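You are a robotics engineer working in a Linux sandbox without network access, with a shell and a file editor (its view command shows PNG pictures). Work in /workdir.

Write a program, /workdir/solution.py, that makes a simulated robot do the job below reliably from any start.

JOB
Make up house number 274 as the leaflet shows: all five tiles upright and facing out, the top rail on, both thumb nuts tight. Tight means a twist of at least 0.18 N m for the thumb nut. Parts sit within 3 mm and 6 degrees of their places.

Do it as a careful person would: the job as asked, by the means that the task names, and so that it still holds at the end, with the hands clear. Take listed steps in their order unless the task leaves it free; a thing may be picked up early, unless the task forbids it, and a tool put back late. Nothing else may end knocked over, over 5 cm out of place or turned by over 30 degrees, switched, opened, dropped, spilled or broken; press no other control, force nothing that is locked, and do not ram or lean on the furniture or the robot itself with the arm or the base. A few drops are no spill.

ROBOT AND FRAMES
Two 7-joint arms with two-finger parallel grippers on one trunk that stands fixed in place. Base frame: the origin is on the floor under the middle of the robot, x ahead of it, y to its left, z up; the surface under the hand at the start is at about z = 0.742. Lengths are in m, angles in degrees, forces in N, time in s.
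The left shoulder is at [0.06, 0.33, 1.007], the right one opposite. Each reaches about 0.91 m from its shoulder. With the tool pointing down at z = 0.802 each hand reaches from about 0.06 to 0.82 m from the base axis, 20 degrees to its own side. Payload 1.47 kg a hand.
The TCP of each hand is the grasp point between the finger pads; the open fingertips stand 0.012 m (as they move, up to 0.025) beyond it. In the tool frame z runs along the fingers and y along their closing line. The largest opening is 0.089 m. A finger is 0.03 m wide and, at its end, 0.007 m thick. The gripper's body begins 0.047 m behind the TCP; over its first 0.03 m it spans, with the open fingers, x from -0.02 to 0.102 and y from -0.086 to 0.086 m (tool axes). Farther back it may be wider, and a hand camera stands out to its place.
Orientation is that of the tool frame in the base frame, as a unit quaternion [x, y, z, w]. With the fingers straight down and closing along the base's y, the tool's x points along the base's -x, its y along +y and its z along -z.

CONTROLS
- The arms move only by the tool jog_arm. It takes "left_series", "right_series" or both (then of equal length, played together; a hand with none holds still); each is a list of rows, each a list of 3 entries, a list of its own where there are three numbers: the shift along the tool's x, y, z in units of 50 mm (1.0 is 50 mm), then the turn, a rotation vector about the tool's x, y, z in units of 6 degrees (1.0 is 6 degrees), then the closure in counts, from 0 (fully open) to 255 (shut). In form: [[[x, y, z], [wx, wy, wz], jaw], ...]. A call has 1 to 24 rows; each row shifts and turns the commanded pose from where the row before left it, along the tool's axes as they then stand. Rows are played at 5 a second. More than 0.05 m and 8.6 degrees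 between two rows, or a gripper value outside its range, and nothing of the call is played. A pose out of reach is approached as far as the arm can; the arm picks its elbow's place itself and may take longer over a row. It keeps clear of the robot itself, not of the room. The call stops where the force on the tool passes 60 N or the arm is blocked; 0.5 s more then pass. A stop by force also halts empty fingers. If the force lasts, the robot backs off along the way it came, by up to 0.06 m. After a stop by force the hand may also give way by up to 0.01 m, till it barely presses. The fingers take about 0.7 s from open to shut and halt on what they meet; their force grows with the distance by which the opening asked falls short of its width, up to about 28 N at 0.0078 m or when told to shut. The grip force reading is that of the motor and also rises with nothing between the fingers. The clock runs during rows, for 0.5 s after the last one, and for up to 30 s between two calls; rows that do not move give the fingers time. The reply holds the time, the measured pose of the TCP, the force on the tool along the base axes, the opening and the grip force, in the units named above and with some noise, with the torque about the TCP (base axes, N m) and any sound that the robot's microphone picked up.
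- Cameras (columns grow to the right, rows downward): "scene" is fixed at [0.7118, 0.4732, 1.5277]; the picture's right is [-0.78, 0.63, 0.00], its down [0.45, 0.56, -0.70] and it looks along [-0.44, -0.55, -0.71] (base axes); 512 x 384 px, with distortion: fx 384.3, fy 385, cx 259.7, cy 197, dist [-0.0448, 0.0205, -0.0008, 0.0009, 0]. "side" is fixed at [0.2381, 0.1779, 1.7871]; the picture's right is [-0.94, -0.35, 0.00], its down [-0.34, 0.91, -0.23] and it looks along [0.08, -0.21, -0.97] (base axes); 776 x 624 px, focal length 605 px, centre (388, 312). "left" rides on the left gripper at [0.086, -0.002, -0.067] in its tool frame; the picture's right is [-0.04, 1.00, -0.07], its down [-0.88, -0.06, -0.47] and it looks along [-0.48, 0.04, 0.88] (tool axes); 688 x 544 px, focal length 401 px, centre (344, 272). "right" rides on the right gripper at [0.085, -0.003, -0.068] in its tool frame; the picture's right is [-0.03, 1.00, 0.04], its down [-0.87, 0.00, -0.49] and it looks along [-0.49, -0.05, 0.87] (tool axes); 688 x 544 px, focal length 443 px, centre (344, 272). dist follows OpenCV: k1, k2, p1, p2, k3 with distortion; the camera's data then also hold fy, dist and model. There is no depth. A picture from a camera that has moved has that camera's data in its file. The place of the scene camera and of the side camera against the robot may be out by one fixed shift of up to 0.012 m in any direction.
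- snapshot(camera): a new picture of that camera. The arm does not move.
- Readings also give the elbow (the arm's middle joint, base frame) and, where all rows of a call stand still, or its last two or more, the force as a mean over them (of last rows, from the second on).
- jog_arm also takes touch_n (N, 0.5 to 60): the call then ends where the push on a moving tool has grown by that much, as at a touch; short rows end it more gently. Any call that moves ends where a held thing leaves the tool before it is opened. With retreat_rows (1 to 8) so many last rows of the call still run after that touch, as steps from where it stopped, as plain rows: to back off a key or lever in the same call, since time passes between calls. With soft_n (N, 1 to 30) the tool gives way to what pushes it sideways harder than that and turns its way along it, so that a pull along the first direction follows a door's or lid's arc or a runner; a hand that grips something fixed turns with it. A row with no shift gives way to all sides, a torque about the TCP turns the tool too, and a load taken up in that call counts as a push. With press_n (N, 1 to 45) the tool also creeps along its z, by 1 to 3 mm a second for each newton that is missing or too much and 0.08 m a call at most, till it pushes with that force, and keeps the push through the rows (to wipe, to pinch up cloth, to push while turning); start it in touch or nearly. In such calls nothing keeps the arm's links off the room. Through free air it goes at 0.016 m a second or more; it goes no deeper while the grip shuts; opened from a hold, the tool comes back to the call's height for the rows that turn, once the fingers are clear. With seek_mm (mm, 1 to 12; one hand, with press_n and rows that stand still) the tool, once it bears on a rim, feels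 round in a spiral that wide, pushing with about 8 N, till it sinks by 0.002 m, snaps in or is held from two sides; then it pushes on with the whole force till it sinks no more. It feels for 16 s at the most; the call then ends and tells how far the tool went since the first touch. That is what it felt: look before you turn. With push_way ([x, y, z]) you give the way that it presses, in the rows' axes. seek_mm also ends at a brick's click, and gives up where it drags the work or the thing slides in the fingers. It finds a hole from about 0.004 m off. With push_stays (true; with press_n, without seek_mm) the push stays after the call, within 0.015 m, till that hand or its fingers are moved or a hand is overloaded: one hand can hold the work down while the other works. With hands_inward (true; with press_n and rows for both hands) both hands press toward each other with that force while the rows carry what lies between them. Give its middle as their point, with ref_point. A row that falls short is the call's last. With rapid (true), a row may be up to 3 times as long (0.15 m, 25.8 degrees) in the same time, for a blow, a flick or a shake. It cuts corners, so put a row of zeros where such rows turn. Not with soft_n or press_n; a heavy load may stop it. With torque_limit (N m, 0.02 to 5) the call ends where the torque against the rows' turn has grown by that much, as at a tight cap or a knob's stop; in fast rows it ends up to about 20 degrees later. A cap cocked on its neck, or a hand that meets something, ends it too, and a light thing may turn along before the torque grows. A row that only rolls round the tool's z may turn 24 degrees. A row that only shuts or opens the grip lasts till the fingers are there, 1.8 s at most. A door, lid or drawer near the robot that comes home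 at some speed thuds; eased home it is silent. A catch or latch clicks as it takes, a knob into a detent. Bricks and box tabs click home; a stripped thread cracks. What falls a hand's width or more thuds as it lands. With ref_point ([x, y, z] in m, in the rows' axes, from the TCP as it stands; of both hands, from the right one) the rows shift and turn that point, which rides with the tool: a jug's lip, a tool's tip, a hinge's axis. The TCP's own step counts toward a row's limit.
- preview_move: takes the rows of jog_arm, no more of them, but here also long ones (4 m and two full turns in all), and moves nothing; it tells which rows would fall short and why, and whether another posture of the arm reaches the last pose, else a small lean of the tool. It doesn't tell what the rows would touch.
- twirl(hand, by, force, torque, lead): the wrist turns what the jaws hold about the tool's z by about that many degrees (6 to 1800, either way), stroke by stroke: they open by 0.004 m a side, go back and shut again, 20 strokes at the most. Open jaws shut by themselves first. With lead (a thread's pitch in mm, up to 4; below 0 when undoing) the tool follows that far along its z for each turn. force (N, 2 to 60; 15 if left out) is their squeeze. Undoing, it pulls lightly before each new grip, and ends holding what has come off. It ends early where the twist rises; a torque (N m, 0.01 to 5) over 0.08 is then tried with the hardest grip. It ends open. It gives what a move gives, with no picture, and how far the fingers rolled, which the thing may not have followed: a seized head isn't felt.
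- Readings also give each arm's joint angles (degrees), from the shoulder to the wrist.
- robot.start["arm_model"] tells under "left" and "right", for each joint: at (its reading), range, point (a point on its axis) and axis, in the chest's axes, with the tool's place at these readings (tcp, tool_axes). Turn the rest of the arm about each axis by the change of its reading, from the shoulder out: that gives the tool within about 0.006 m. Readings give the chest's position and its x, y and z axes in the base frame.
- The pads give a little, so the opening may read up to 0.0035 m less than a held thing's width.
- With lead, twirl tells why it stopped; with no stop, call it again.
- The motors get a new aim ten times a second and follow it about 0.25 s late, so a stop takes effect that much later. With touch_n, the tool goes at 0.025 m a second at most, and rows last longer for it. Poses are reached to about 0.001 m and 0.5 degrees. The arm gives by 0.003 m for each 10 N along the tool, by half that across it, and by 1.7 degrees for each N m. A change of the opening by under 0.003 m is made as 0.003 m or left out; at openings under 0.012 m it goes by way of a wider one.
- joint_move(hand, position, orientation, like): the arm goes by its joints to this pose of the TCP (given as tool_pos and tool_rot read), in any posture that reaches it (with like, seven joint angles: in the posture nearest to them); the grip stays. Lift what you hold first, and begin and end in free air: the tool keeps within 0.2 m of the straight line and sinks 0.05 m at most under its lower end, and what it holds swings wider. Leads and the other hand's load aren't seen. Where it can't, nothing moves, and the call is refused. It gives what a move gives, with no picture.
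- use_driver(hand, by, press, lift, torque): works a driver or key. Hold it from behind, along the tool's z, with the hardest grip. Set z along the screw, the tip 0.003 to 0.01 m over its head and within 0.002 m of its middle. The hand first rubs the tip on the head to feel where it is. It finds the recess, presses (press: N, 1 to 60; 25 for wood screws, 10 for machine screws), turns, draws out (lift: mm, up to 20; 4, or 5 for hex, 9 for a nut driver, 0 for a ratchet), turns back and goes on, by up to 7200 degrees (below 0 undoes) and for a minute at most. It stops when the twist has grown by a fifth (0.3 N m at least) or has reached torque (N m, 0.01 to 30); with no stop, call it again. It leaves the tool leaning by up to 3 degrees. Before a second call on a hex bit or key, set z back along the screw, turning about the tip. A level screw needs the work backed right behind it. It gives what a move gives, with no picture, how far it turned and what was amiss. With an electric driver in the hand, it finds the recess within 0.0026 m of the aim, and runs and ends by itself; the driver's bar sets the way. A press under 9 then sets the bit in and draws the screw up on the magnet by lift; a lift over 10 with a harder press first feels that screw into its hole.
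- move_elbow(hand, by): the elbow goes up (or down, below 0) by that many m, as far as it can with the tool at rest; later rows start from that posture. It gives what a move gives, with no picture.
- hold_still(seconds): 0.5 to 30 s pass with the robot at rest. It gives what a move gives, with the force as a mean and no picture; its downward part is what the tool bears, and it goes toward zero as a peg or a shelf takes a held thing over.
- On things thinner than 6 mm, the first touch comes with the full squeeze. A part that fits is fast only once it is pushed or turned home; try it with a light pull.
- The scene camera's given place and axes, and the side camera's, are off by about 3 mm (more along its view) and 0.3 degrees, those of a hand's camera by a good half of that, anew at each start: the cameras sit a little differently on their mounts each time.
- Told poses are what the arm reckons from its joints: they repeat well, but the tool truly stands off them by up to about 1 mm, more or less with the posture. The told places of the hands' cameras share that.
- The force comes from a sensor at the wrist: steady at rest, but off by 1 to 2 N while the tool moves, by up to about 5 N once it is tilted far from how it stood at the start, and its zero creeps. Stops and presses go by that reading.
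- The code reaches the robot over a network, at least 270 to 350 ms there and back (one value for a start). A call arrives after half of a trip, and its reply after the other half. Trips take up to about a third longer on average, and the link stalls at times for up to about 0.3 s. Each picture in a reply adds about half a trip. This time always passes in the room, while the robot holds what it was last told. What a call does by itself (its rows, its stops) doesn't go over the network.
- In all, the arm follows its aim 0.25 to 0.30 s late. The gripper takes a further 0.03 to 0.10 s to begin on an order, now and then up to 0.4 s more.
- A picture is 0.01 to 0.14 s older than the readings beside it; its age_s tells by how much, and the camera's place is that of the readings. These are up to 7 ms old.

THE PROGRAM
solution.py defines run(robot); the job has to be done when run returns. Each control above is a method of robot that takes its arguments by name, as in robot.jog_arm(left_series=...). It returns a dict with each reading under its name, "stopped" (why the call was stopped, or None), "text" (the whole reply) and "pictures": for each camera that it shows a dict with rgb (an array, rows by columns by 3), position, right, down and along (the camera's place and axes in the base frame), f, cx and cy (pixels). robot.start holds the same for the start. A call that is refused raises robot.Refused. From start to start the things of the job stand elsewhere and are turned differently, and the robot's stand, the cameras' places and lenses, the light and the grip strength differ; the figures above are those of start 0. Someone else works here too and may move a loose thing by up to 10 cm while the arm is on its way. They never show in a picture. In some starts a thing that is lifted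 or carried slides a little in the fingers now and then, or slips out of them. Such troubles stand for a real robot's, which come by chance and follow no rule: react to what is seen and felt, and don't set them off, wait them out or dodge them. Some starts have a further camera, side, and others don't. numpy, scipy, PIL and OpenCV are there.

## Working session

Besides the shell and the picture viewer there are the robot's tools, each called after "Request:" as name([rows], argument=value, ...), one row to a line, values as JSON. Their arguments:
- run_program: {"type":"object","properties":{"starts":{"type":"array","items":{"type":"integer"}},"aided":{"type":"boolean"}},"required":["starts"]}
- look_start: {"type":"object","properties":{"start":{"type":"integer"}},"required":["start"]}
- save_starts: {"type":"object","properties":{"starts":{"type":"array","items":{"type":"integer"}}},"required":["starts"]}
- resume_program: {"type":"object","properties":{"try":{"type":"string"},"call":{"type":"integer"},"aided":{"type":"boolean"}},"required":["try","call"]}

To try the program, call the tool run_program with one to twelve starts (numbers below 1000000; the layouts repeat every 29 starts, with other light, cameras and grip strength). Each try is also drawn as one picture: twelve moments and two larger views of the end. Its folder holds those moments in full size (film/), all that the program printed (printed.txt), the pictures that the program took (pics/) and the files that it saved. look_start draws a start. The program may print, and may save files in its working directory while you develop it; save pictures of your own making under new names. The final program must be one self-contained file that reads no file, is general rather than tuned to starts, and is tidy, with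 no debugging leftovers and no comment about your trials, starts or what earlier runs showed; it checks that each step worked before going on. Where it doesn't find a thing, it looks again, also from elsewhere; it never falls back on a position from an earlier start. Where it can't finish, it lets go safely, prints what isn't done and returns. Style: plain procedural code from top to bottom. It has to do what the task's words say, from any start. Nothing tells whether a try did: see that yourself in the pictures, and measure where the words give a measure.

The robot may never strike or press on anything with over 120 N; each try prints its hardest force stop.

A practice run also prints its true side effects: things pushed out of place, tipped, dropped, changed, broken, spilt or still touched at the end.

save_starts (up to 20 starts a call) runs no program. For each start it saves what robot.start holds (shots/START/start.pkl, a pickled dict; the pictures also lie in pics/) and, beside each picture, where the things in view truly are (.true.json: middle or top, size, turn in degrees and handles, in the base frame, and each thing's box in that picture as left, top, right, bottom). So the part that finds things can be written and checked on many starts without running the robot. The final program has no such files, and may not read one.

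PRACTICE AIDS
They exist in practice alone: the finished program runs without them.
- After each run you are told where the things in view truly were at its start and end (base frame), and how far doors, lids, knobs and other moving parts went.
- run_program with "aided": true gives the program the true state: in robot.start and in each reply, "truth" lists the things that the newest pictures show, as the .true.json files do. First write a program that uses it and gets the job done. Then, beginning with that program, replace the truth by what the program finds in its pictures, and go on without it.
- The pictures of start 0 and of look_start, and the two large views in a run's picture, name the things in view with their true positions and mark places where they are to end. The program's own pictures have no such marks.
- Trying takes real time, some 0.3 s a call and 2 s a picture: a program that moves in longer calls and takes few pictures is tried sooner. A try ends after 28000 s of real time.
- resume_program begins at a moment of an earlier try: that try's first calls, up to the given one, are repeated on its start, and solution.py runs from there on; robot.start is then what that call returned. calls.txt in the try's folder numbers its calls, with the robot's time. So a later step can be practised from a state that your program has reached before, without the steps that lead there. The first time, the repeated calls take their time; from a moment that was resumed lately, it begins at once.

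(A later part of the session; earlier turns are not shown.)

```bash
cd /workdir; cat parts/00_head* parts/10_geom* parts/20_arm* parts/30_shapes*
```

```text
"""Makes up house number 274: five tiles into the frame, the top rail on, two thumb nuts tight."""
import contextlib
import itertools

import cv2
import numpy as np
from scipy.sparse.csgraph import shortest_path
from scipy.spatial import cKDTree
from scipy.spatial.transform import Rotation

NUMBER = ("sprig", "2", "7", "4", "sprig")
HANDS = ("left", "right")
X, Y, Z = np.eye(3)
DOWN = np.diag([1.0, -1.0, -1.0])
OPEN = 0.0889
MM = 0.001
TABLE = 0.742
FOREARM_KINK = 12.5
EASY_POSTURE = [-20, -42, 0, 126, 0, 95, 0]
# Twists (N m): the one aimed at, and the least that is taken as tight where the pads slip before it.
FIRM_TWIST, LEAST_TWIST = 0.27, 0.21
OVERVIEW_SHIFTS = ((0, 0, 0), (-0.05, -0.09, 0.02), (-0.02, 0.09, 0))

# The link to the robot, its newest readings and what is known about its arms and cameras.
rig = {}
# What has been found on the table.
world = {}


# ---------------------------------------------------------------- geometry

def turn(vector):
    return Rotation.from_rotvec(vector).as_matrix()


def turn_about(axis, degrees):
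    return turn(np.radians(degrees) * np.asarray(axis, float))


def rotvec(rotation):
    return Rotation.from_matrix(rotation).as_rotvec()


def pose(position=(0, 0, 0), rotation=np.eye(3)):
    matrix = np.eye(4)
    matrix[:3, :3] = rotation
    matrix[:3, 3] = position
    return matrix


def inverse(matrix):
    return pose(-matrix[:3, :3].T @ matrix[:3, 3], matrix[:3, :3].T)


def apply(matrix, points):
    return np.asarray(points) @ matrix[:3, :3].T + matrix[:3, 3]


def shifted(matrix, shift):
    return pose(shift) @ matrix


def spun(matrix, point, degrees):
    """A pose turned about the upright through a point."""
    return pose(point, turn_about(Z, degrees)) @ pose(-point) @ matrix


def norm(vectors):
    return np.linalg.norm(vectors, axis=-1)


def unit(vectors):
    return vectors / np.maximum(norm(vectors), 1e-12)[..., None]


def heading(vector):
    return np.degrees(np.arctan2(vector[1], vector[0]))


def wrapped(degrees, period=360):
    return (degrees + period / 2) % period - period / 2


def angle_between(a, b):
    return np.degrees(np.arctan2(norm(np.cross(a, b)), np.dot(a, b)))


def gap(a, b):
    """Distance and angle between two poses."""
    return norm(a[:3, 3] - b[:3, 3]), np.degrees(norm(rotvec(a[:3, :3].T @ b[:3, :3])))


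def within(a, b, distance, degrees):
    return all(np.less(gap(a, b), (distance, degrees)))


def pointing(yaw, lean=0.0, way=0.0):
    """Fingers down, the camera toward yaw, and the fingertips leaning toward the heading way."""
    return turn_about(turn_about(Z, way) @ -Y, lean) @ turn_about(Z, yaw) @ DOWN


# ---------------------------------------------------------------- arms

def set_up(robot):
    start = robot.start
    rig.clear()
    rig.update(robot=robot, readings=start)
    world.clear()
    world.update(scale=1.0, table=TABLE, things=[])
    for hand in HANDS:
        model = start["arm_model"][hand]
        joints = np.array(model["point"])
        to_tool = model["tcp"] - joints[5]
        rig[hand] = {
            "shoulder": joints[1] + start["chest position"],
            "upper": norm(joints[3] - joints[1]),
            "fore": norm(joints[5] - joints[3]),
            "offset": norm(np.cross(to_tool, model["axis"][6])),
            "length": abs(to_tool @ model["axis"][6]),
            "mount": inverse(tool(hand)) @ camera_pose(start["pictures"][hand]),
            "trim": np.eye(4),
            "aim": tool(hand),
            "opening": OPEN,
            "held": None,
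        }


def call(control, **arguments):
    reply = getattr(rig["robot"], control)(**arguments)
    if "left_tool_pos" in reply:
        before = {hand: tool(hand) for hand in HANDS}
        rig["readings"] = reply
        for hand in HANDS:
            if rig[hand]["held"]:
                rig[hand]["held"]["pose"] = tool(hand) @ inverse(before[hand]) @ rig[hand]["held"]["pose"]
    return reply


def reading(hand, name):
    return np.array(rig["readings"][f"{hand}_{name}"])


def tool(hand):
    return pose(reading(hand, "tool_pos"), Rotation.from_quat(reading(hand, "tool_rot")).as_matrix())


def width(hand):
    return float(reading(hand, "grip_width"))


def other(hand):
    return HANDS[1 - HANDS.index(hand)]


def aim(hand):
    """The commanded pose: rows go on from it, and a free tool stands within a millimetre of it."""
    return rig[hand]["aim"]


def series(hand, poses):
    """The rows that lead the tool through the poses."""
    closure = int(np.clip(round(255 * (1 - rig[hand]["opening"] / OPEN)), 0, 255))
    steps = [inverse(start) @ end for start, end in zip([aim(hand), *poses], poses)]
    return {f"{hand}_series": [[(step[:3, 3] / 0.05).tolist(), (np.degrees(rotvec(step[:3, :3])) / 6).tolist(), closure]
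                               for step in steps]}


def follow(hand, poses, bound=False, **options):
    """Leads the tool through the poses; returns why it was stopped, or None.

    A tool that is bound by what it grips may stand well off the commanded pose; a free one has then fallen short.
    """
    for first in range(0, len(poses), 24):
        part = poses[first:first + 24]
        try:
            stopped = call("jog_arm", **series(hand, part), **options)["stopped"]
        except rig["robot"].Refused as refusal:
            return f"refused: {refusal}"
        as_asked = not stopped and "press_n" not in options and (bound or within(part[-1], tool(hand), 2.5 * MM, 1))
        rig[hand]["aim"] = part[-1] if as_asked else tool(hand)
        if stopped:
            return stopped
    return None


def change_posture(control, hand, **arguments):
    with contextlib.suppress(rig["robot"].Refused):
        call(control, hand=hand, **arguments)
    if not within(aim(hand), tool(hand), 2.5 * MM, 1):
        rig[hand]["aim"] = tool(hand)


def glide(hand, target, stride=0.02, **options):
    """A short straight move."""
    start = aim(hand)
    step = inverse(start) @ target
    count = int(max(np.divide(gap(start, target), (stride, 6)))) + 1
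    return follow(hand, [start @ pose(t * step[:3, 3], turn(t * rotvec(step[:3, :3])))
                         for t in np.arange(1, count + 1) / count], **options)


def lift(hand, by, stride=0.02):
    return glide(hand, shifted(aim(hand), by * Z), stride)


def settle(hand, target, spot=np.zeros(3)):
    """Goes the last millimetres to the target, so that above all the spot (tool axes) is in its place."""
    if gap(tool(hand), target)[1] > 0.4:
        glide(hand, target, 0.008)
    shift = apply(target, spot) - apply(tool(hand), spot)
    if norm(shift * [1, 1, 0.5]) > 0.4 * MM:
        glide(hand, pose(tool(hand)[:3, 3] + shift, aim(hand)[:3, :3]), 0.008)


def press_down(hand, force, poses, **options):
    return follow(hand, poses, press_n=force, push_way=(-aim(hand)[2, :3]).tolist(), **options)


def set_jaws(hand, opening):
    rig[hand]["opening"] = min(opening, OPEN)
    follow(hand, [aim(hand)] * 2, bound=True)


def torque_about(hand, point):
    """The torque on the tool about the upright through a point."""
    return (reading(hand, "ft_torque") + np.cross(tool(hand)[:3, 3] - point, reading(hand, "contact_force")))[2]


def tip_reach(opening):
    """How far the fingertips stand beyond the TCP; they swing on links as they close."""
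    return np.sqrt(0.055 ** 2 - (0.0355 - (OPEN - opening) / 2) ** 2) - 0.030


def wrist(hand, target):
    """The wrist joint's place from the shoulder, with the tool at the target."""
    axis = target[:3, 2]
    root = target[:3, 3] - rig[hand]["length"] * axis - rig[hand]["shoulder"]
    return root - rig[hand]["offset"] * unit(root - axis * (root @ axis))


def slack(hand, target):
    """How much farther the arm could stretch."""
    return rig[hand]["upper"] + rig[hand]["fore"] - norm(wrist(hand, target))


def lean_and_yaw(hand, target, roll=0.0):
    """Splits an orientation; the yaw is counted so that the last joint stays within half a turn of roll."""
    lean = unit(np.cross(-Z, target[:3, 2])) * np.radians(angle_between(-Z, target[:3, 2]))
    middle = heading(wrist(hand, target)) + roll
    return lean, middle + wrapped(heading(turn(-lean) @ target[:3, 0]) - middle)


def wrist_bend(hand, target):
    """How far the tool points below the line of the forearm, with the elbow up; near 0 the wrist may flip over."""
    joint, upper, fore = wrist(hand, target), rig[hand]["upper"], rig[hand]["fore"]
    dip = np.arccos((joint @ joint + fore ** 2 - upper ** 2) / (2 * norm(joint) * fore)) - np.arcsin(unit(joint)[2])
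    return np.degrees(np.arctan2(-target[2, 2], target[:2, 2] @ unit(joint[:2])) - dip) - FOREARM_KINK


def strain(hand, target):
    """How awkward a pose is for the arm: 0 at ease, infinite out of reach."""
    joint, spare = wrist(hand, target), slack(hand, target)
    apart = norm((target[:3, 3] - rig[other(hand)]["shoulder"])[:2])
    if spare < 0.008 or norm(joint[:2]) < 0.07 or norm(joint) < 0.15 or joint[0] < -0.02 or apart < 0.2:
        return np.inf
    roll = abs(lean_and_yaw(hand, target)[1] - heading(joint))
    excess = np.maximum([(0.07 - spare) / 0.03, (0.26 - norm(joint)) / 0.05, (roll - 100) / 35, (0.4 - apart) / 0.07,
                         (12 - wrist_bend(hand, target)) / 12], 0)
    return np.inf if roll > 155 else excess @ excess


def path(hand, targets, start=None):
    """Poses from the tool's present one through the targets, never across the last joint's stop."""
    roll = 0.0
    if start is None:
        start, roll = aim(hand), reading(hand, "joint angles")[6] * (1 if hand == "left" else -1)
    lean, yaw = lean_and_yaw(hand, start, roll)
    poses = []
    for target in targets:
        end_lean, end_yaw = lean_and_yaw(hand, target)
        shift = target[:3, 3] - start[:3, 3]
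        count = int(max(norm(shift) / 0.04, np.hypot(np.degrees(norm(end_lean - lean)), end_yaw - yaw) / 7)) + 1
        for t in np.r_[np.arange(0.5, count) / count, 1]:
            rotation = turn(lean + t * (end_lean - lean)) @ pointing(yaw + t * (end_yaw - yaw))
            poses.append(pose(start[:3, 3] + t * shift, rotation))
        start, lean, yaw = target, end_lean, end_yaw
    return poses


def raise_elbow(hand):
    """Brings the elbow back up if it has wandered to one side."""
    joint = wrist(hand, tool(hand))
    aside = (reading(hand, "elbow") - rig[hand]["shoulder"]) @ unit(np.cross(Z, joint))
    if abs(aside) > 0.09:
        change_posture("move_elbow", hand, by=0.2)


# ---------------------------------------------------------------- shapes of the parts

def inside(boxes, points, margin=0.0):
    low, high = boxes[:, :, 0] - margin, boxes[:, :, 1] + margin
    return ((points[:, None] > low) & (points[:, None] < high)).all(2).any(1)


def box_edges(boxes, count):
    """The real edges of joined boxes, each as rows of point, tangent and the two adjoining normals."""
    edges = []
    for box, axis, i, j in itertools.product(boxes, range(3), (0, 1), (0, 1)):
        along, a, b = np.roll(np.eye(3), -axis, 0)
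        length = np.ptp(box[axis])
        steps = np.linspace(box[axis, 0] + MM, box[axis, 1] - MM, count or int(length / (1.5 * MM)) * (length > 4 * MM))
        points = steps[:, None] * along + a * box[:, i] + b * box[:, j]
        filled = sum(inside(boxes, points + 0.15 * MM * (p * a + q * b)) for p in (-1, 1) for q in (-1, 1))
        edges.append([(point, along, (2 * i - 1) * a, (2 * j - 1) * b) for point in points[filled == 1]])
        edges.append([(point, along, 0 * a, 0 * b) for point in points[filled == 3]])
    return edges


def spokes(count):
    return np.array([turn_about(Z, 360 * k / count) @ X for k in range(count)])


def ring(x, z, radius, cap, wall):
    """Four arcs round an upright axis; cap and wall are the signs of the normals of the faces with which they show."""
    return [[((x * X + z * Z + radius * spoke) * MM, np.cross(Z, spoke), cap * Z if cap else spoke, spoke if wall else cap * Z)
             for spoke in arc] for arc in np.split(spokes(4 * int(radius) + 8), 4)]


def line(start, end):
    """An edge that shows from every side."""
    return [[(point * MM, unit(np.subtract(end, start)), Z, -Z)
             for point in np.linspace(start, end, int(norm(np.subtract(end, start))) + 4)]]


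def as_boxes(spans):
    return np.sort(np.array(spans, float).reshape(-1, 3, 2)) * MM


def shape(spans, outlines=(), bulk=(), count=0):
    """spans: boxes in mm whose edges show, by count points each if given; bulk: boxes that only hide and obstruct."""
    boxes = as_boxes(spans)
    edges = box_edges(boxes, count) + list(outlines)
    return {"edges": np.array([row for edge in edges for row in edge]),
            "numbers": np.array([number for number, edge in enumerate(edges) for _ in edge]),
            "boxes": np.concatenate([boxes, as_boxes(bulk)])}


def both_ends(*spans):
    return [(side * x0, side * x1, *rest) for x0, x1, *rest in spans for side in (-1, 1)]


# Sizes are nominal, in mm; the whole kit shares one scale, which is measured. x runs along a part,
# y from its front to its back. A tile's origin is its middle, any other part's the middle of its foot.
BAYS = (-112, -56, 0, 56, 112)
SLOTS = (-108, -36, 36, 108)
STUDS = (-150, 150)
BAY_FLOOR, BAY_RIM, POST_TOP, STUD_TOP = 24, 81.5, 104, 122
RAIL_LIP, RAIL_TOP, NUT_MIDDLE = 3, 11, 8.3
SLOT_FLOOR, SLOT_RIM = 7, 21

TILE = shape([(-24.85, 24.85, -4, 4, -39.85, 39.85)], count=24)
HOLDER = shape([(-144, 144, -27.9, 27.9, 0, 20.4)])
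FRAME = shape([(-180, 180, -35, 35, 0, 11.4), *both_ends((140.4, 180, -35, 35, 11.4, 39.4)),
               (-142.3, 142.3, -8.7, 8.7, 11.4, 24.5), (-142.3, 142.3, 4.7, 7.4, 24.5, 81.3),
               (-142.3, 142.3, -7.3, -5.3, 24.5, 26.6),
               *both_ends((142.3, 157.8, -7.8, 7.8, 11.4, 103.8),
                          *[(x - 1.9, x + 1.9, -5.3, 4.7, 24.5, 81.3) for x in (28, 84, 140)],
                          *[(x - 4.9, x + 4.9, -7.3, -5.3, 26.6, 81.3) for x in (28, 84, 140)])],
              bulk=both_ends((147, 153, -3, 3, POST_TOP, STUD_TOP)))
RAIL = shape([(-160, 160, -10, 10, 3, 10.9)], ring(-150, 10.6, 3.55, 1, 0) + ring(150, 10.6, 3.55, 1, 0),
             [(-139, 139, -9.5, 9.5, 0, 3), (-48, 48, -2.5, 2.5, 11, 37)])
NUT = shape([], ring(0, 12.8, 12.7, 1, 1) + ring(0, 3.8, 12.7, -1, 1) + ring(0, 12.8, 3.1, 1, 0)
            + ring(0, 0, 7.3, 0, 1) + ring(0, 3.8, 7.3, 0, 1) + ring(0, 0, 3.1, -1, 0),
            [(-x, x, -y, y, 4, 12.5) for x, y in ((11.5, 5), (8.8, 8.8), (5, 11.5))])
# The ways in which a dropped part may rest: the patch that it covers, the height of its origin and its turn from upright.
TILE.update(yaws=range(0, 180, 22), restings=[((80, 50, 10), 4, np.array([Z, X, Y])), ((80, 16, 30), 25, turn_about(Y, 90)),
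                                              ((50, 16, 50), 44, np.eye(3))])
RAIL.update(yaws=(0,), restings=[((320, 20, 15), 0, np.eye(3))])
NUT.update(yaws=range(0, 360, 45), restings=[((24, 24, 12), 0, np.eye(3)), ((24, 14, 18), 12.5, turn_about(X, 90)),
                                             ((24, 24, 9), 12.8, turn_about(X, 180))])
LEAFLET_LEAN = 30
LEAFLET = shape([(-210, 210, 0, 3, 0, 297)])
EASEL = shape([], bulk=[(-230, 230, -4, 30, -10, 315)])
FINGER = shape([], line((-14.7, 0.1, -26), (-14.7, 0.1, -5)) + line((-11, 0.1, -0.86), (11, 0.1, -0.86))
               + line((16, 7, -20), (16, 7, -4)) + line((14.93, 3.2, -1), (14.93, 6.4, -1)),
               [(-14.5, 14.5, 0.2, 6.8, -38, -1), (-9, 9, 7, 13, -38, -7), (-15, 15, 1, 20, -70, -38),
                (-9, 9, 10, 37, -70, -52), (-7, 7, 10, 51, -100, -63)])
PALM = shape([], bulk=[(-22, 24, -52, 52, -77, -46), (-30, 32, -52, 52, -120, -77), (-46, 46, -55, 55, -300, -110),
                       (-60, -24, -20, 20, -120, -76), (30, 100, -22, 22, -135, -85),
                       (68, 103, -26, 26, -77, -52), (68, 118, -26, 26, -105, -77)])
FOREARM = shape([], bulk=[(-350, 50, -65, 65, -55, 55)])
SLAB = shape([], bulk=[(-500, 1500, -1500, 1500, -100, 0)])
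```

```bash
cd /workdir; cat parts/62_track* parts/65_handle* parts/70_job*
```

```text
# ---------------------------------------------------------------- keeping track of the parts

def refit(body, views, sigmas, pivot=np.zeros(3), screens=(), slides=(0,)):
    """The pose near a body's expected one that the pictures bear out best; notes how well as its fit."""
    others, best = [*everything(body), *screens], {"fit": -1}
    for breadth, slide in itertools.product((0, 1, 3), slides):
        start = shifted(body["pose"], -slide * Z)
        trial = dict(body, pose=start)
        if breadth:
            search(trial, views, breadth * sigmas, others, pivot)
        refine(trial, views, max(breadth, 1) * sigmas / 2, others, pivot, (6, 4, 3), start)
        trial["fit"] = agreement(trial, views, others)
        if trial["fit"] > best["fit"] + 0.05 + 0.02 * breadth:
            best = trial
        if best["fit"] > 0.7:
            break
    body["fit"] = best["fit"]
    return best["pose"]


def move_with_tiles(body, matrix):
    for tile in of_shape(TILE):
        if tile["holder"] is body:
            tile["pose"] = matrix @ inverse(body["pose"]) @ tile["pose"]
    body["pose"] = matrix


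def still_there(body, views, least=0.4):
    """Refits a resting body to new pictures; False if they don't show it about where it was."""
    up = np.round(np.abs(body["pose"][2, :3]))
    matrix = refit(body, views, spread(*(2 - 1.5 * up), *(1.5 * up + X if body["shape"] is TILE else 0.7 * up)))
    near = gap(matrix, body["pose"])[0] < 0.012
    if near and body["fit"] > max(least, 0.4):
        move_with_tiles(body, matrix)
    return near and body["fit"] > least


def see_in_hand(body, move, view):
    """Refits a held body; between the pads it can only slide and pivot."""
    hand, closing = move["hand"], np.round(np.abs(move["hold"][:3, 1]))
    sigmas = spread(*(2.5 - 2.2 * closing), *(0.3 + 2.2 * closing))
    screens = [] if view["hand"] == hand else gripper(hand, tool(hand), width(hand))
    if body["shape"] is RAIL:
        sigmas[[0, 3]] = 4 * MM if screens else 1e-7, 0.005 + abs(move["hold"][2, 1])
    slides = np.arange(0, 0.025, 0.006) if screens and body["shape"] is TILE else (0,)
    matrix = refit(body, [view], sigmas, apply(move["hold"], (tip_reach(move["width"]) - 8 * MM) * Z), screens, slides)
    if body["fit"] > 0.4:
        body["pose"] = matrix


def show(body, move):
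    """Holds a body before the other hand's camera, over the table, to see how it has slid in the fingers."""
    hand, helper = move["hand"], other(move["hand"])
    toward = 90 if hand == "left" else -90
    square = turn_about(Z, -90 - heading(move["hold"][:3, 1])) @ move["hold"][:3, :3]
    options = []
    for x, y, swing, slant in itertools.product((-150, -50, 50, 150), (-60, -140, -220), (-25, 0, 25), (-20, 20)):
        target = pose(on_part(world["frame"], x, y, 240)[:3, 3], turn_about(Z, swing + slant) @ square)
        rotation = pointing(swing - toward, 30, swing + toward)
        post = pose(target[:3, 3] - 0.03 * Z - rotation @ apply(mount(helper), 0.33 * Z), rotation)
        cost = strain(hand, target) + strain(helper, post) - 500 * (room(hand, target) + room(helper, post))
        options.append((cost + (swing / 25) ** 2 + (y / 200) ** 2 + (x / 200) ** 2, target, post))
    _, target, post = min(options, key=lambda option: option[0])
    rig[helper]["opening"] = OPEN
    if travel(hand, target) and travel(helper, post):
        see_in_hand(body, move, photo(helper))
    park(helper)


def is_home(body, seat):
    """Looks from the front, if need be from several sides, whether a part is on its seat; a tile must show its face there."""
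    for aside in (0, 0.6, -0.6):
        view = look_at(seat[:3, 3], unit(world["frame"]["pose"][:3, :3] @ [aside, -1, 0.9]), 0.28)
        if body["shape"] is TILE:
            if face_seen(seat, [view], [], 0.7) == body["face"]:
                return True
        elif gap(refit(body, [view], spread(1, 0.7, 2, 0, 0.3, 0.3)), seat)[0] < 0.005 and body["fit"] > 0.33:
            return True
    return False


def likeliest_place(body, views):
    """The body as the pictures show it best, apart from the other known ones; None if they don't show it."""
    known, world["things"] = world["things"], everything(body)
    outline, raised = body["shape"], body["pose"][2, 3] > world["table"] + 0.02
    found = [fitted(outline, body["pose"], views, spread(2, 2, 2 * raised, 0, 0, 1), holder=body.get("holder"))]
    if outline is TILE:
        found += [fitted(TILE, seat, views, spread(1, 1, 1, 1, 0, 1), holder=base_under(seat)) for seat in free_seats(body)]
    else:
        found += (find_holders if outline is HOLDER else find_rails if outline is RAIL else find_nuts)(views)
        found += [fitted(outline, body["seat"], views, spread(1, 1, 3, 0, 0, 0.3))] if "seat" in body else []
    found = ([item for item in found if item["fit"] > (0.72 if outline is TILE else 0.55)]
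             or [item for item in find_dropped(outline, views, body["pose"]) if item["fit"] > (0.55 if outline is RAIL else 0.67)])
    world["things"] = known
    return max(found, key=lambda item: likelihood(item, body["pose"]), default=None)


def twins(body, matrix):
    """The poses in which a part has about the same outline as in this one."""
    middle = NUT_MIDDLE * MM * Z * (body["shape"] is NUT)
    axes = (Z, X, Y) if body["shape"] is TILE else (X,) if body["shape"] is NUT else (Z,)
    return [matrix] + [matrix @ nudge(np.r_[0, 0, 0, np.pi * axis], middle) for axis in axes]


def twin_seen(body, matrix, views):
    """Of a pose's twins, the one that agrees with what shows of a tile's face and is nearest to the body's last pose."""
    options = []
    for twin in twins(body, matrix):
        likeness = max(likenesses(twin, views, others).get(body.get("face"), 0.5) for others in ([], everything(body)))
        options.append((-likeness, gap(twin, body["pose"])[1], twin))
    return min(options, key=lambda option: option[:2])[2]


def how_it_lies(body, views):
    """Refits a part to close pictures; False if they don't show it. Another tile that lies there is noted as such."""
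    sigmas, trials = spread(*[2] * 3, *[0.5 if body["shape"] is RAIL else 3] * 3), []
    for start in twins(body, body["pose"]) if body["shape"] is NUT else [body["pose"]]:
        body["pose"] = start
        trials.append((refit(body, views, sigmas), body["fit"]))
    matrix, fit = max(trials, key=lambda trial: trial[1])
    if fit < 0.5:
        return False
    matrix = shifted(matrix, max(-clearance([dict(body, pose=matrix)], []), world["table"] - matrix[2, 3], 0) * Z)
    if body["shape"] is TILE:
        names = {face_seen(twin, views, []) for twin in twins(body, matrix)} - {None}
        if names and body["face"] not in names:
            name = names.pop()
            stranger = min(of_shape(TILE), key=lambda tile: (tile.get("face", name) != name, gap(tile["pose"], matrix)[0]))
            stranger["face"] = name
            stranger.update(pose=twin_seen(stranger, matrix, views), holder=body["holder"])
            return False
        matrix = twin_seen(body, matrix, views)
    body["pose"] = matrix
    return True


def inspect(body):
    """Looks closely at a part from two sides; tells whether it is there."""
    axis = 2 if body["shape"] is NUT else 1
    aside = body["pose"][:3, axis if abs(body["pose"][2, axis]) < 0.7 else 0] * (X + Y)
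    return how_it_lies(body, [look_at(body["pose"][:3, 3], unit(side * aside + Z), 0.22) for side in (0.7, -0.7)])


def find_again(body):
    """Looks over the whole table for a part that is not where it was, and notes what else has been moved."""
    last = body["pose"]
    for shift in OVERVIEW_SHIFTS:
        views, body["pose"] = overview(shift), last
        on_table = [item for item in of_shape(HOLDER) + of_shape(RAIL) + of_shape(NUT)
                    if item is not body and item["pose"][2, 3] < world["table"] + 0.02]
        for item in on_table + [body]:
            found = likeliest_place(item, views)
            if found:
                move_with_tiles(item, found["pose"] if item["shape"] is NUT else twin_seen(item, found["pose"], views))
                item["holder"] = found.get("holder")
        plain = found and "dropped" not in found and (body["shape"] is HOLDER or body["shape"] is RAIL)
        if plain or found and inspect(body):
            return
    raise RuntimeError("it is not to be seen anywhere")


# ---------------------------------------------------------------- handling a part

def holds(move):
    return -4.5 * MM < width(move["hand"]) - move["width"] < (3 if move["width"] > 0.01 else 2) * MM


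def way_out(target):
    """The way up between the pads, with the tool at the target."""
    return unit(Z - target[2, 1] * target[:3, 1])


def reach_for(body, move):
    """Brings the open fingers round a resting body, looking on the way; tells whether they got there."""
    hand = move["hand"]
    body["pose"] = move["start"]
    get_ready(hand, move["opening"])
    target = body["pose"] @ move["hold"]
    if not (travel(hand, aloft(hand, target, target[2, 3] + 0.055)) and still_there(body, [photo(hand)])):
        return False
    for rise in (0.033, 0):
        target = shifted(body["pose"] @ move["hold"], rise * way_out(target))
        glide(hand, target, 0.005, touch_n=6)
        if gap(tool(hand), target)[0] > 0.004 or not still_there(body, [photo(hand)], 0.25):
            return False
    settle(hand, body["pose"] @ move["hold"])
    return True


def meet(body, move):
    """Brings the open fingers round a body that the other hand holds out; tells whether they got there."""
    hand, giver = move["hand"], other(move["hand"])
    rig[hand]["opening"] = move["opening"]
    park(hand)
    if not travel(giver, move["start"] @ inverse(body["pose"]) @ tool(giver)):
        return False
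    target = body["pose"] @ move["hold"]
    if travel(hand, target @ pose(-0.1 * Z)):
        glide(hand, target, 0.005, touch_n=6)
    return gap(tool(hand), target)[0] < 0.006


def take(body, move):
    """Takes hold of the body as the move says and gets it clear; tells whether the hand has it."""
    hand, handed = move["hand"], carried(body)
    if not (meet if handed else reach_for)(body, move):
        return False
    set_jaws(hand, 0)
    if not holds(move):
        return False
    height = 0.075 if body.get("holder") is world["frame"] else 0.035
    off_centre = (inverse(tool(hand)) @ body["pose"] @ move["hold"])[1, 3]
    body.update(pose=shifted(body["pose"], -off_centre * tool(hand)[:3, 1]), holder=None, move=move)
    rig[hand]["held"] = body
    if handed:
        let_go(other(hand), -tool(other(hand))[:3, 2])
        park(other(hand))
    else:
        lift(hand, height, 0.009)
    return holds(move)


def let_go(hand, way=None):
    rig[hand]["held"] = None
    set_jaws(hand, rig[hand]["opening"] or max(width(hand) + 7 * MM, 14 * MM))
    glide(hand, shifted(aim(hand), 0.04 * way_out(aim(hand)) if way is None else 0.08 * way), 0.012)


def over(body, move, rise):
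    """The tool's pose that brings the held body straight above its goal."""
    return shifted(move["goal"] @ inverse(body["pose"]) @ tool(move["hand"]), rise * Z)


def line_up(body, move, rise):
    """Brings the held body's foot exactly above its goal. A tile is seen only edge on, so it is not refitted."""
    hand, is_tile = move["hand"], body["shape"] is TILE
    if not is_tile:
        see_in_hand(body, move, photo(hand))
    settle(hand, over(body, move, rise), apply(inverse(tool(hand)) @ body["pose"], -40 * MM * Z * is_tile))
    return holds(move)


def above_goal(body, move):
    return body["pose"][2, 3] - move["goal"][2, 3]


def sink(body, move, rise, stride, touch):
    """Lowers the held body till it is rise above its goal or touches; returns how high it is then."""
    glide(move["hand"], shifted(aim(move["hand"]), (rise - above_goal(body, move)) * Z), stride, touch_n=touch)
    return above_goal(body, move)


def feel_in(body, move, rim):
    """Lowers the held body past a rim, giving way to the chamfers, at its goal or at places just round it."""
    hand = move["hand"]
    for along, across in ((0, 0), (3, 0), (-3, 0), (0, 2), (0, -2)):
        probe = dict(move, goal=move["goal"] @ pose(np.array([along, across, 0]) * MM))
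        if not line_up(body, probe, rim + 0.008):
            return False
        if sink(body, move, rim - 0.012, 0.002, 4) > rim - 0.009:
            press_down(hand, 7, [aim(hand)] * 8, soft_n=1.5)
        height = above_goal(body, move)
        if height < rim - 0.005:
            return True
        lift(hand, 0.018, 0.006)
        if height > rim + 0.003:
            break
    return False


def set_tile(tile, move):
    """Lowers a held tile into a bay of the frame or a slot of a holder; returns where it rests, or None."""
    hand, seat, base = move["hand"], move["goal"], base_under(move["goal"])
    rim = (BAY_RIM - BAY_FLOOR if base is world["frame"] else SLOT_RIM - SLOT_FLOOR) * MM * world["scale"]
    if not (travel(hand, over(tile, move, rim + 0.04)) and line_up(tile, move, rim + 0.02)):
        return None
    seen = dict(base)
    refine(seen, [photo(hand)], spread(*(1.5 * np.abs(move["hold"][:2, 1])), 0.3, 0, 0, 0.05), everything(base))
    if not feel_in(tile, dict(move, goal=seen["pose"] @ inverse(base["pose"]) @ seat), rim):
        return None
    sink(tile, move, move["drop"], 0.005, 6)
    tile["holder"] = base
    return seat


def set_on_table(body, move):
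    arrived = travel(move["hand"], over(body, move, 0.035)) and line_up(body, move, 0.02)
    return move["goal"] if arrived and sink(body, move, -0.02, 0.002, 3) < 0.008 else None


def set_aside(body, move):
    return (set_tile if body["shape"] is TILE and move["goal"][2, 2] > 0.9 else set_on_table)(body, move)


def set_rail(rail, move):
    """Lowers the held rail over both studs and presses it down on the posts."""
    hand, tips = move["hand"], (STUD_TOP - POST_TOP) * MM * world["scale"]
    if not (travel(hand, over(rail, move, tips + 0.022)) and line_up(rail, move, tips + 0.016) and feel_in(rail, move, tips)):
        return None
    press_down(hand, 8, [aim(hand)] * 12, soft_n=2)
    if above_goal(rail, move) < 0.004:
        return move["goal"]
    glide(hand, shifted(aim(hand), 0.04 * Z), 0.003, soft_n=2)
    return None


def set_nut(nut, move):
    """Sets the held nut on its stud and turns it till a light pull shows that the thread has taken."""
    hand, rail = move["hand"], of_shape(RAIL)[0]
    tip = (STUD_TOP - POST_TOP + RAIL_LIP - RAIL_TOP) * MM * world["scale"]
    views = []
    for aside in (-15, 15):
        if not travel(hand, move["goal"] @ pose(np.array([-40, aside, 32]) * MM) @ move["hold"]):
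            return None
        views.append(photo(hand))
    seat = inverse(rail["pose"]) @ move["goal"]
    still_there(rail, views)
    move = dict(move, goal=rail["pose"] @ seat)
    for attempt in range(3):
        if not (travel(hand, over(nut, move, tip + 0.015)) and line_up(nut, move, tip + 0.004)):
            return None
        free = reading(hand, "contact_force")[2]
        missed = sink(nut, move, tip - 0.005, 0.001, 3) > tip - 0.0018 or attempt
        press_down(hand, 5, [aim(hand)] * 4, **({"seek_mm": 3 + attempt} if missed else {"soft_n": 2}))
        press_down(hand, 4, [spun(aim(hand), nut["pose"][:3, 3], -angle) for angle in range(5, 61, 5)], torque_limit=0.25)
        caught = glide(hand, shifted(aim(hand), 0.013 * Z), 0.001, touch_n=7) or reading(hand, "contact_force")[2] < free - 2
        if caught and holds(move):
            sink(nut, move, tip - 0.008, 0.001, 5)
            return shifted(move["goal"], (tip - 0.002) * Z)
    return None


def deliver(body, move, set_down):
    """Sets the held body down and lets go of it. If it won't go in, the other hand looks at how it is held."""
    for attempt in range(4):
        if attempt and holds(move):
            show(body, move)
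        rest = set_down(body, move) if holds(move) else None
        if rest is not None:
            let_go(move["hand"])
            body["pose"] = rest
            return True
    return False


def put_down(body, move):
    """Sets the held body down at the easiest free place."""
    _, place, _ = min([(np.inf, None, 0)] + [easiest(body, move, place) for place in stopovers(body)], key=lambda option: option[0])
    return place is not None and deliver(body, dict(move, goal=place, drop=0), set_aside)


def bring(body, seat, set_in_place):
    """Takes a body to its seat, by way of other places or the other hand where one hold won't do, and anew after a mishap."""
    body["seat"] = seat
    for _ in range(16):
        if in_place(body, seat):
            return
        move = plan(body, seat)
        if move["cost"] == np.inf:
            raise RuntimeError("no hand can take it to its place")
        tipped, taken = body["shape"] is NUT and fallen(body), take(body, move)
        if taken and (move["goal"] is None or deliver(body, move, set_in_place if move["last"] else set_aside)):
            if tipped:
                find_again(body)
            continue
        body.setdefault("failed", []).append(move["index"])
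        if not taken:
            let_go(move["hand"])
        elif put_down(body, move):
            continue
        if carried(body) and not holds(body["move"]):
            let_go(body["move"]["hand"])
        if not carried(body):
            find_again(body)
    raise RuntimeError("it does not go into its place")


def tighten(move, centre):
    """Turns a nut on in small steps till it resists firmly; returns the greatest twist that it bore at rest."""
    hand = move["hand"]
    torques = [torque_about(hand, centre)]
    set_jaws(hand, 0)
    for _ in range(min(move["angle"], 60) // 2):
        follow(hand, [spun(aim(hand), centre, -2)], bound=True)
        torques.append(torque_about(hand, centre))
        if min(torques[-2:]) - torques[0] > FIRM_TWIST:
            break
    set_jaws(hand, move["opening"])
    twists = torques - np.linspace(torques[0], torque_about(hand, centre), len(torques))
    return np.minimum(twists[:-1], twists[1:]).max()


def run_down(nut, seat):
    """Turns a started nut stroke by stroke till it seats, and tightens it; returns the twist that it bore."""
    move = plan_strokes(nut, nut["pose"][2, 3] - seat[2, 3] - 0.002)
    hand, twists, seated = move["hand"], [0], False
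    if reach_for(nut, move):
        centre = nut["pose"][:3, 3]
        glide(hand, shifted(aim(hand), (seat[2, 3] + 0.002 - centre[2]) * Z), 0.003, touch_n=6)
        rapid = bool(angle_between(move["hold"][:3, 2], -Z) < 15)
        step = 15 if rapid else 7.5
        stroke = [spun(aim(hand), centre, -angle) for angle in np.arange(0, move["angle"] + 1, step)]
        for _ in range(3200 // move["angle"] + 8):
            if seated:
                twists.append(tighten(move, centre))
                seated = twists[-1] > LEAST_TWIST / 2
            else:
                rig[hand]["opening"] = 0
                seated = follow(hand, [aim(hand)] + stroke[1:], bound=True, torque_limit=FIRM_TWIST, rapid=rapid)
                if not holds(move):
                    break
                set_jaws(hand, move["opening"])
            back = stroke[int(gap(aim(hand), stroke[0])[1] / step - 0.01)::-1]
            if twists[-1] > LEAST_TWIST or len(twists) > 6 or follow(hand, back, rapid=rapid):
                break
        nut["pose"] = shifted(nut["pose"], (seat[2, 3] - centre[2]) * Z)
    let_go(hand)
    return twists[-1]


# ---------------------------------------------------------------- the steps of the leaflet

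def fit_part(body, seat, set_in_place):
    for _ in range(4):
        bring(body, seat, set_in_place)
        if is_home(body, seat):
            return
        find_again(body)
        if body["shape"] is RAIL and in_place(body, seat):
            return
    raise RuntimeError("it is not seen to sit in its place")


def fit_tile(index):
    tiles = [tile for tile in of_shape(TILE) if tile.get("face") == NUMBER[index] and tile["holder"] is not world["frame"]]
    fit_part(min(tiles, key=lambda tile: plan(tile, bay(index))["cost"]), bay(index), set_tile)


def fit_rail(index):
    rail = of_shape(RAIL)[index]
    if not still_there(rail, [look_at(rail["pose"][:3, 3], Z, 0.3)], 0.5):
        find_again(rail)
    fit_part(rail, on_part(world["frame"], 0, 0, POST_TOP - RAIL_LIP), set_rail)


def fit_nut(index):
    stud = on_part(world["frame"], STUDS[index], 0, POST_TOP)
    loose = [nut for nut in of_shape(NUT) if nut["pose"][2, 3] < world["table"] + 0.05]
    nut = min(loose, key=lambda item: gap(item["pose"], stud)[0])
    for _ in range(4):
        seat = min((on_part(of_shape(RAIL)[0], x, 0, RAIL_TOP) for x in STUDS), key=lambda end: gap(end, stud)[0])
        bring(nut, seat, set_nut)
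        if run_down(nut, seat) > LEAST_TWIST and is_home(nut, seat):
            return
        find_again(nut)
    raise RuntimeError("it does not come tight")


def clear_away():
    """Sets down what a hand still holds and takes both hands away from the work."""
    for hand in HANDS:
        held = rig[hand]["held"]
        if held:
            for place in table_places(held)[:1]:
                travel(hand, shifted(tool(hand), place[:3, 3] + 0.12 * Z - held["pose"][:3, 3]))
            glide(hand, shifted(aim(hand), (world["table"] - held["pose"][2, 3]) * Z), 0.005, touch_n=4)
            let_go(hand)
    for hand in HANDS:
        park(hand)


def run(robot):
    set_up(robot)
    steps = [("the left sprig tile", fit_tile, 0), ("the right sprig tile", fit_tile, 4),
             ("tile 2", fit_tile, 1), ("tile 7", fit_tile, 2), ("tile 4", fit_tile, 3), ("the top rail", fit_rail, 0),
             ("the left thumb nut", fit_nut, 0), ("the right thumb nut", fit_nut, 1)]
    done = 0
    try:
        read_tiles(survey())
        for _, fit, index in steps:
            fit(index)
            done += 1
        print("Done: the five tiles and the rail are in place, and both nuts are tight.")
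    except RuntimeError as trouble:
        print(f"Not done: {', '.join(step[0] for step in steps[done:])}. Stopped at the first of these: {trouble}.")
    clear_away()
```

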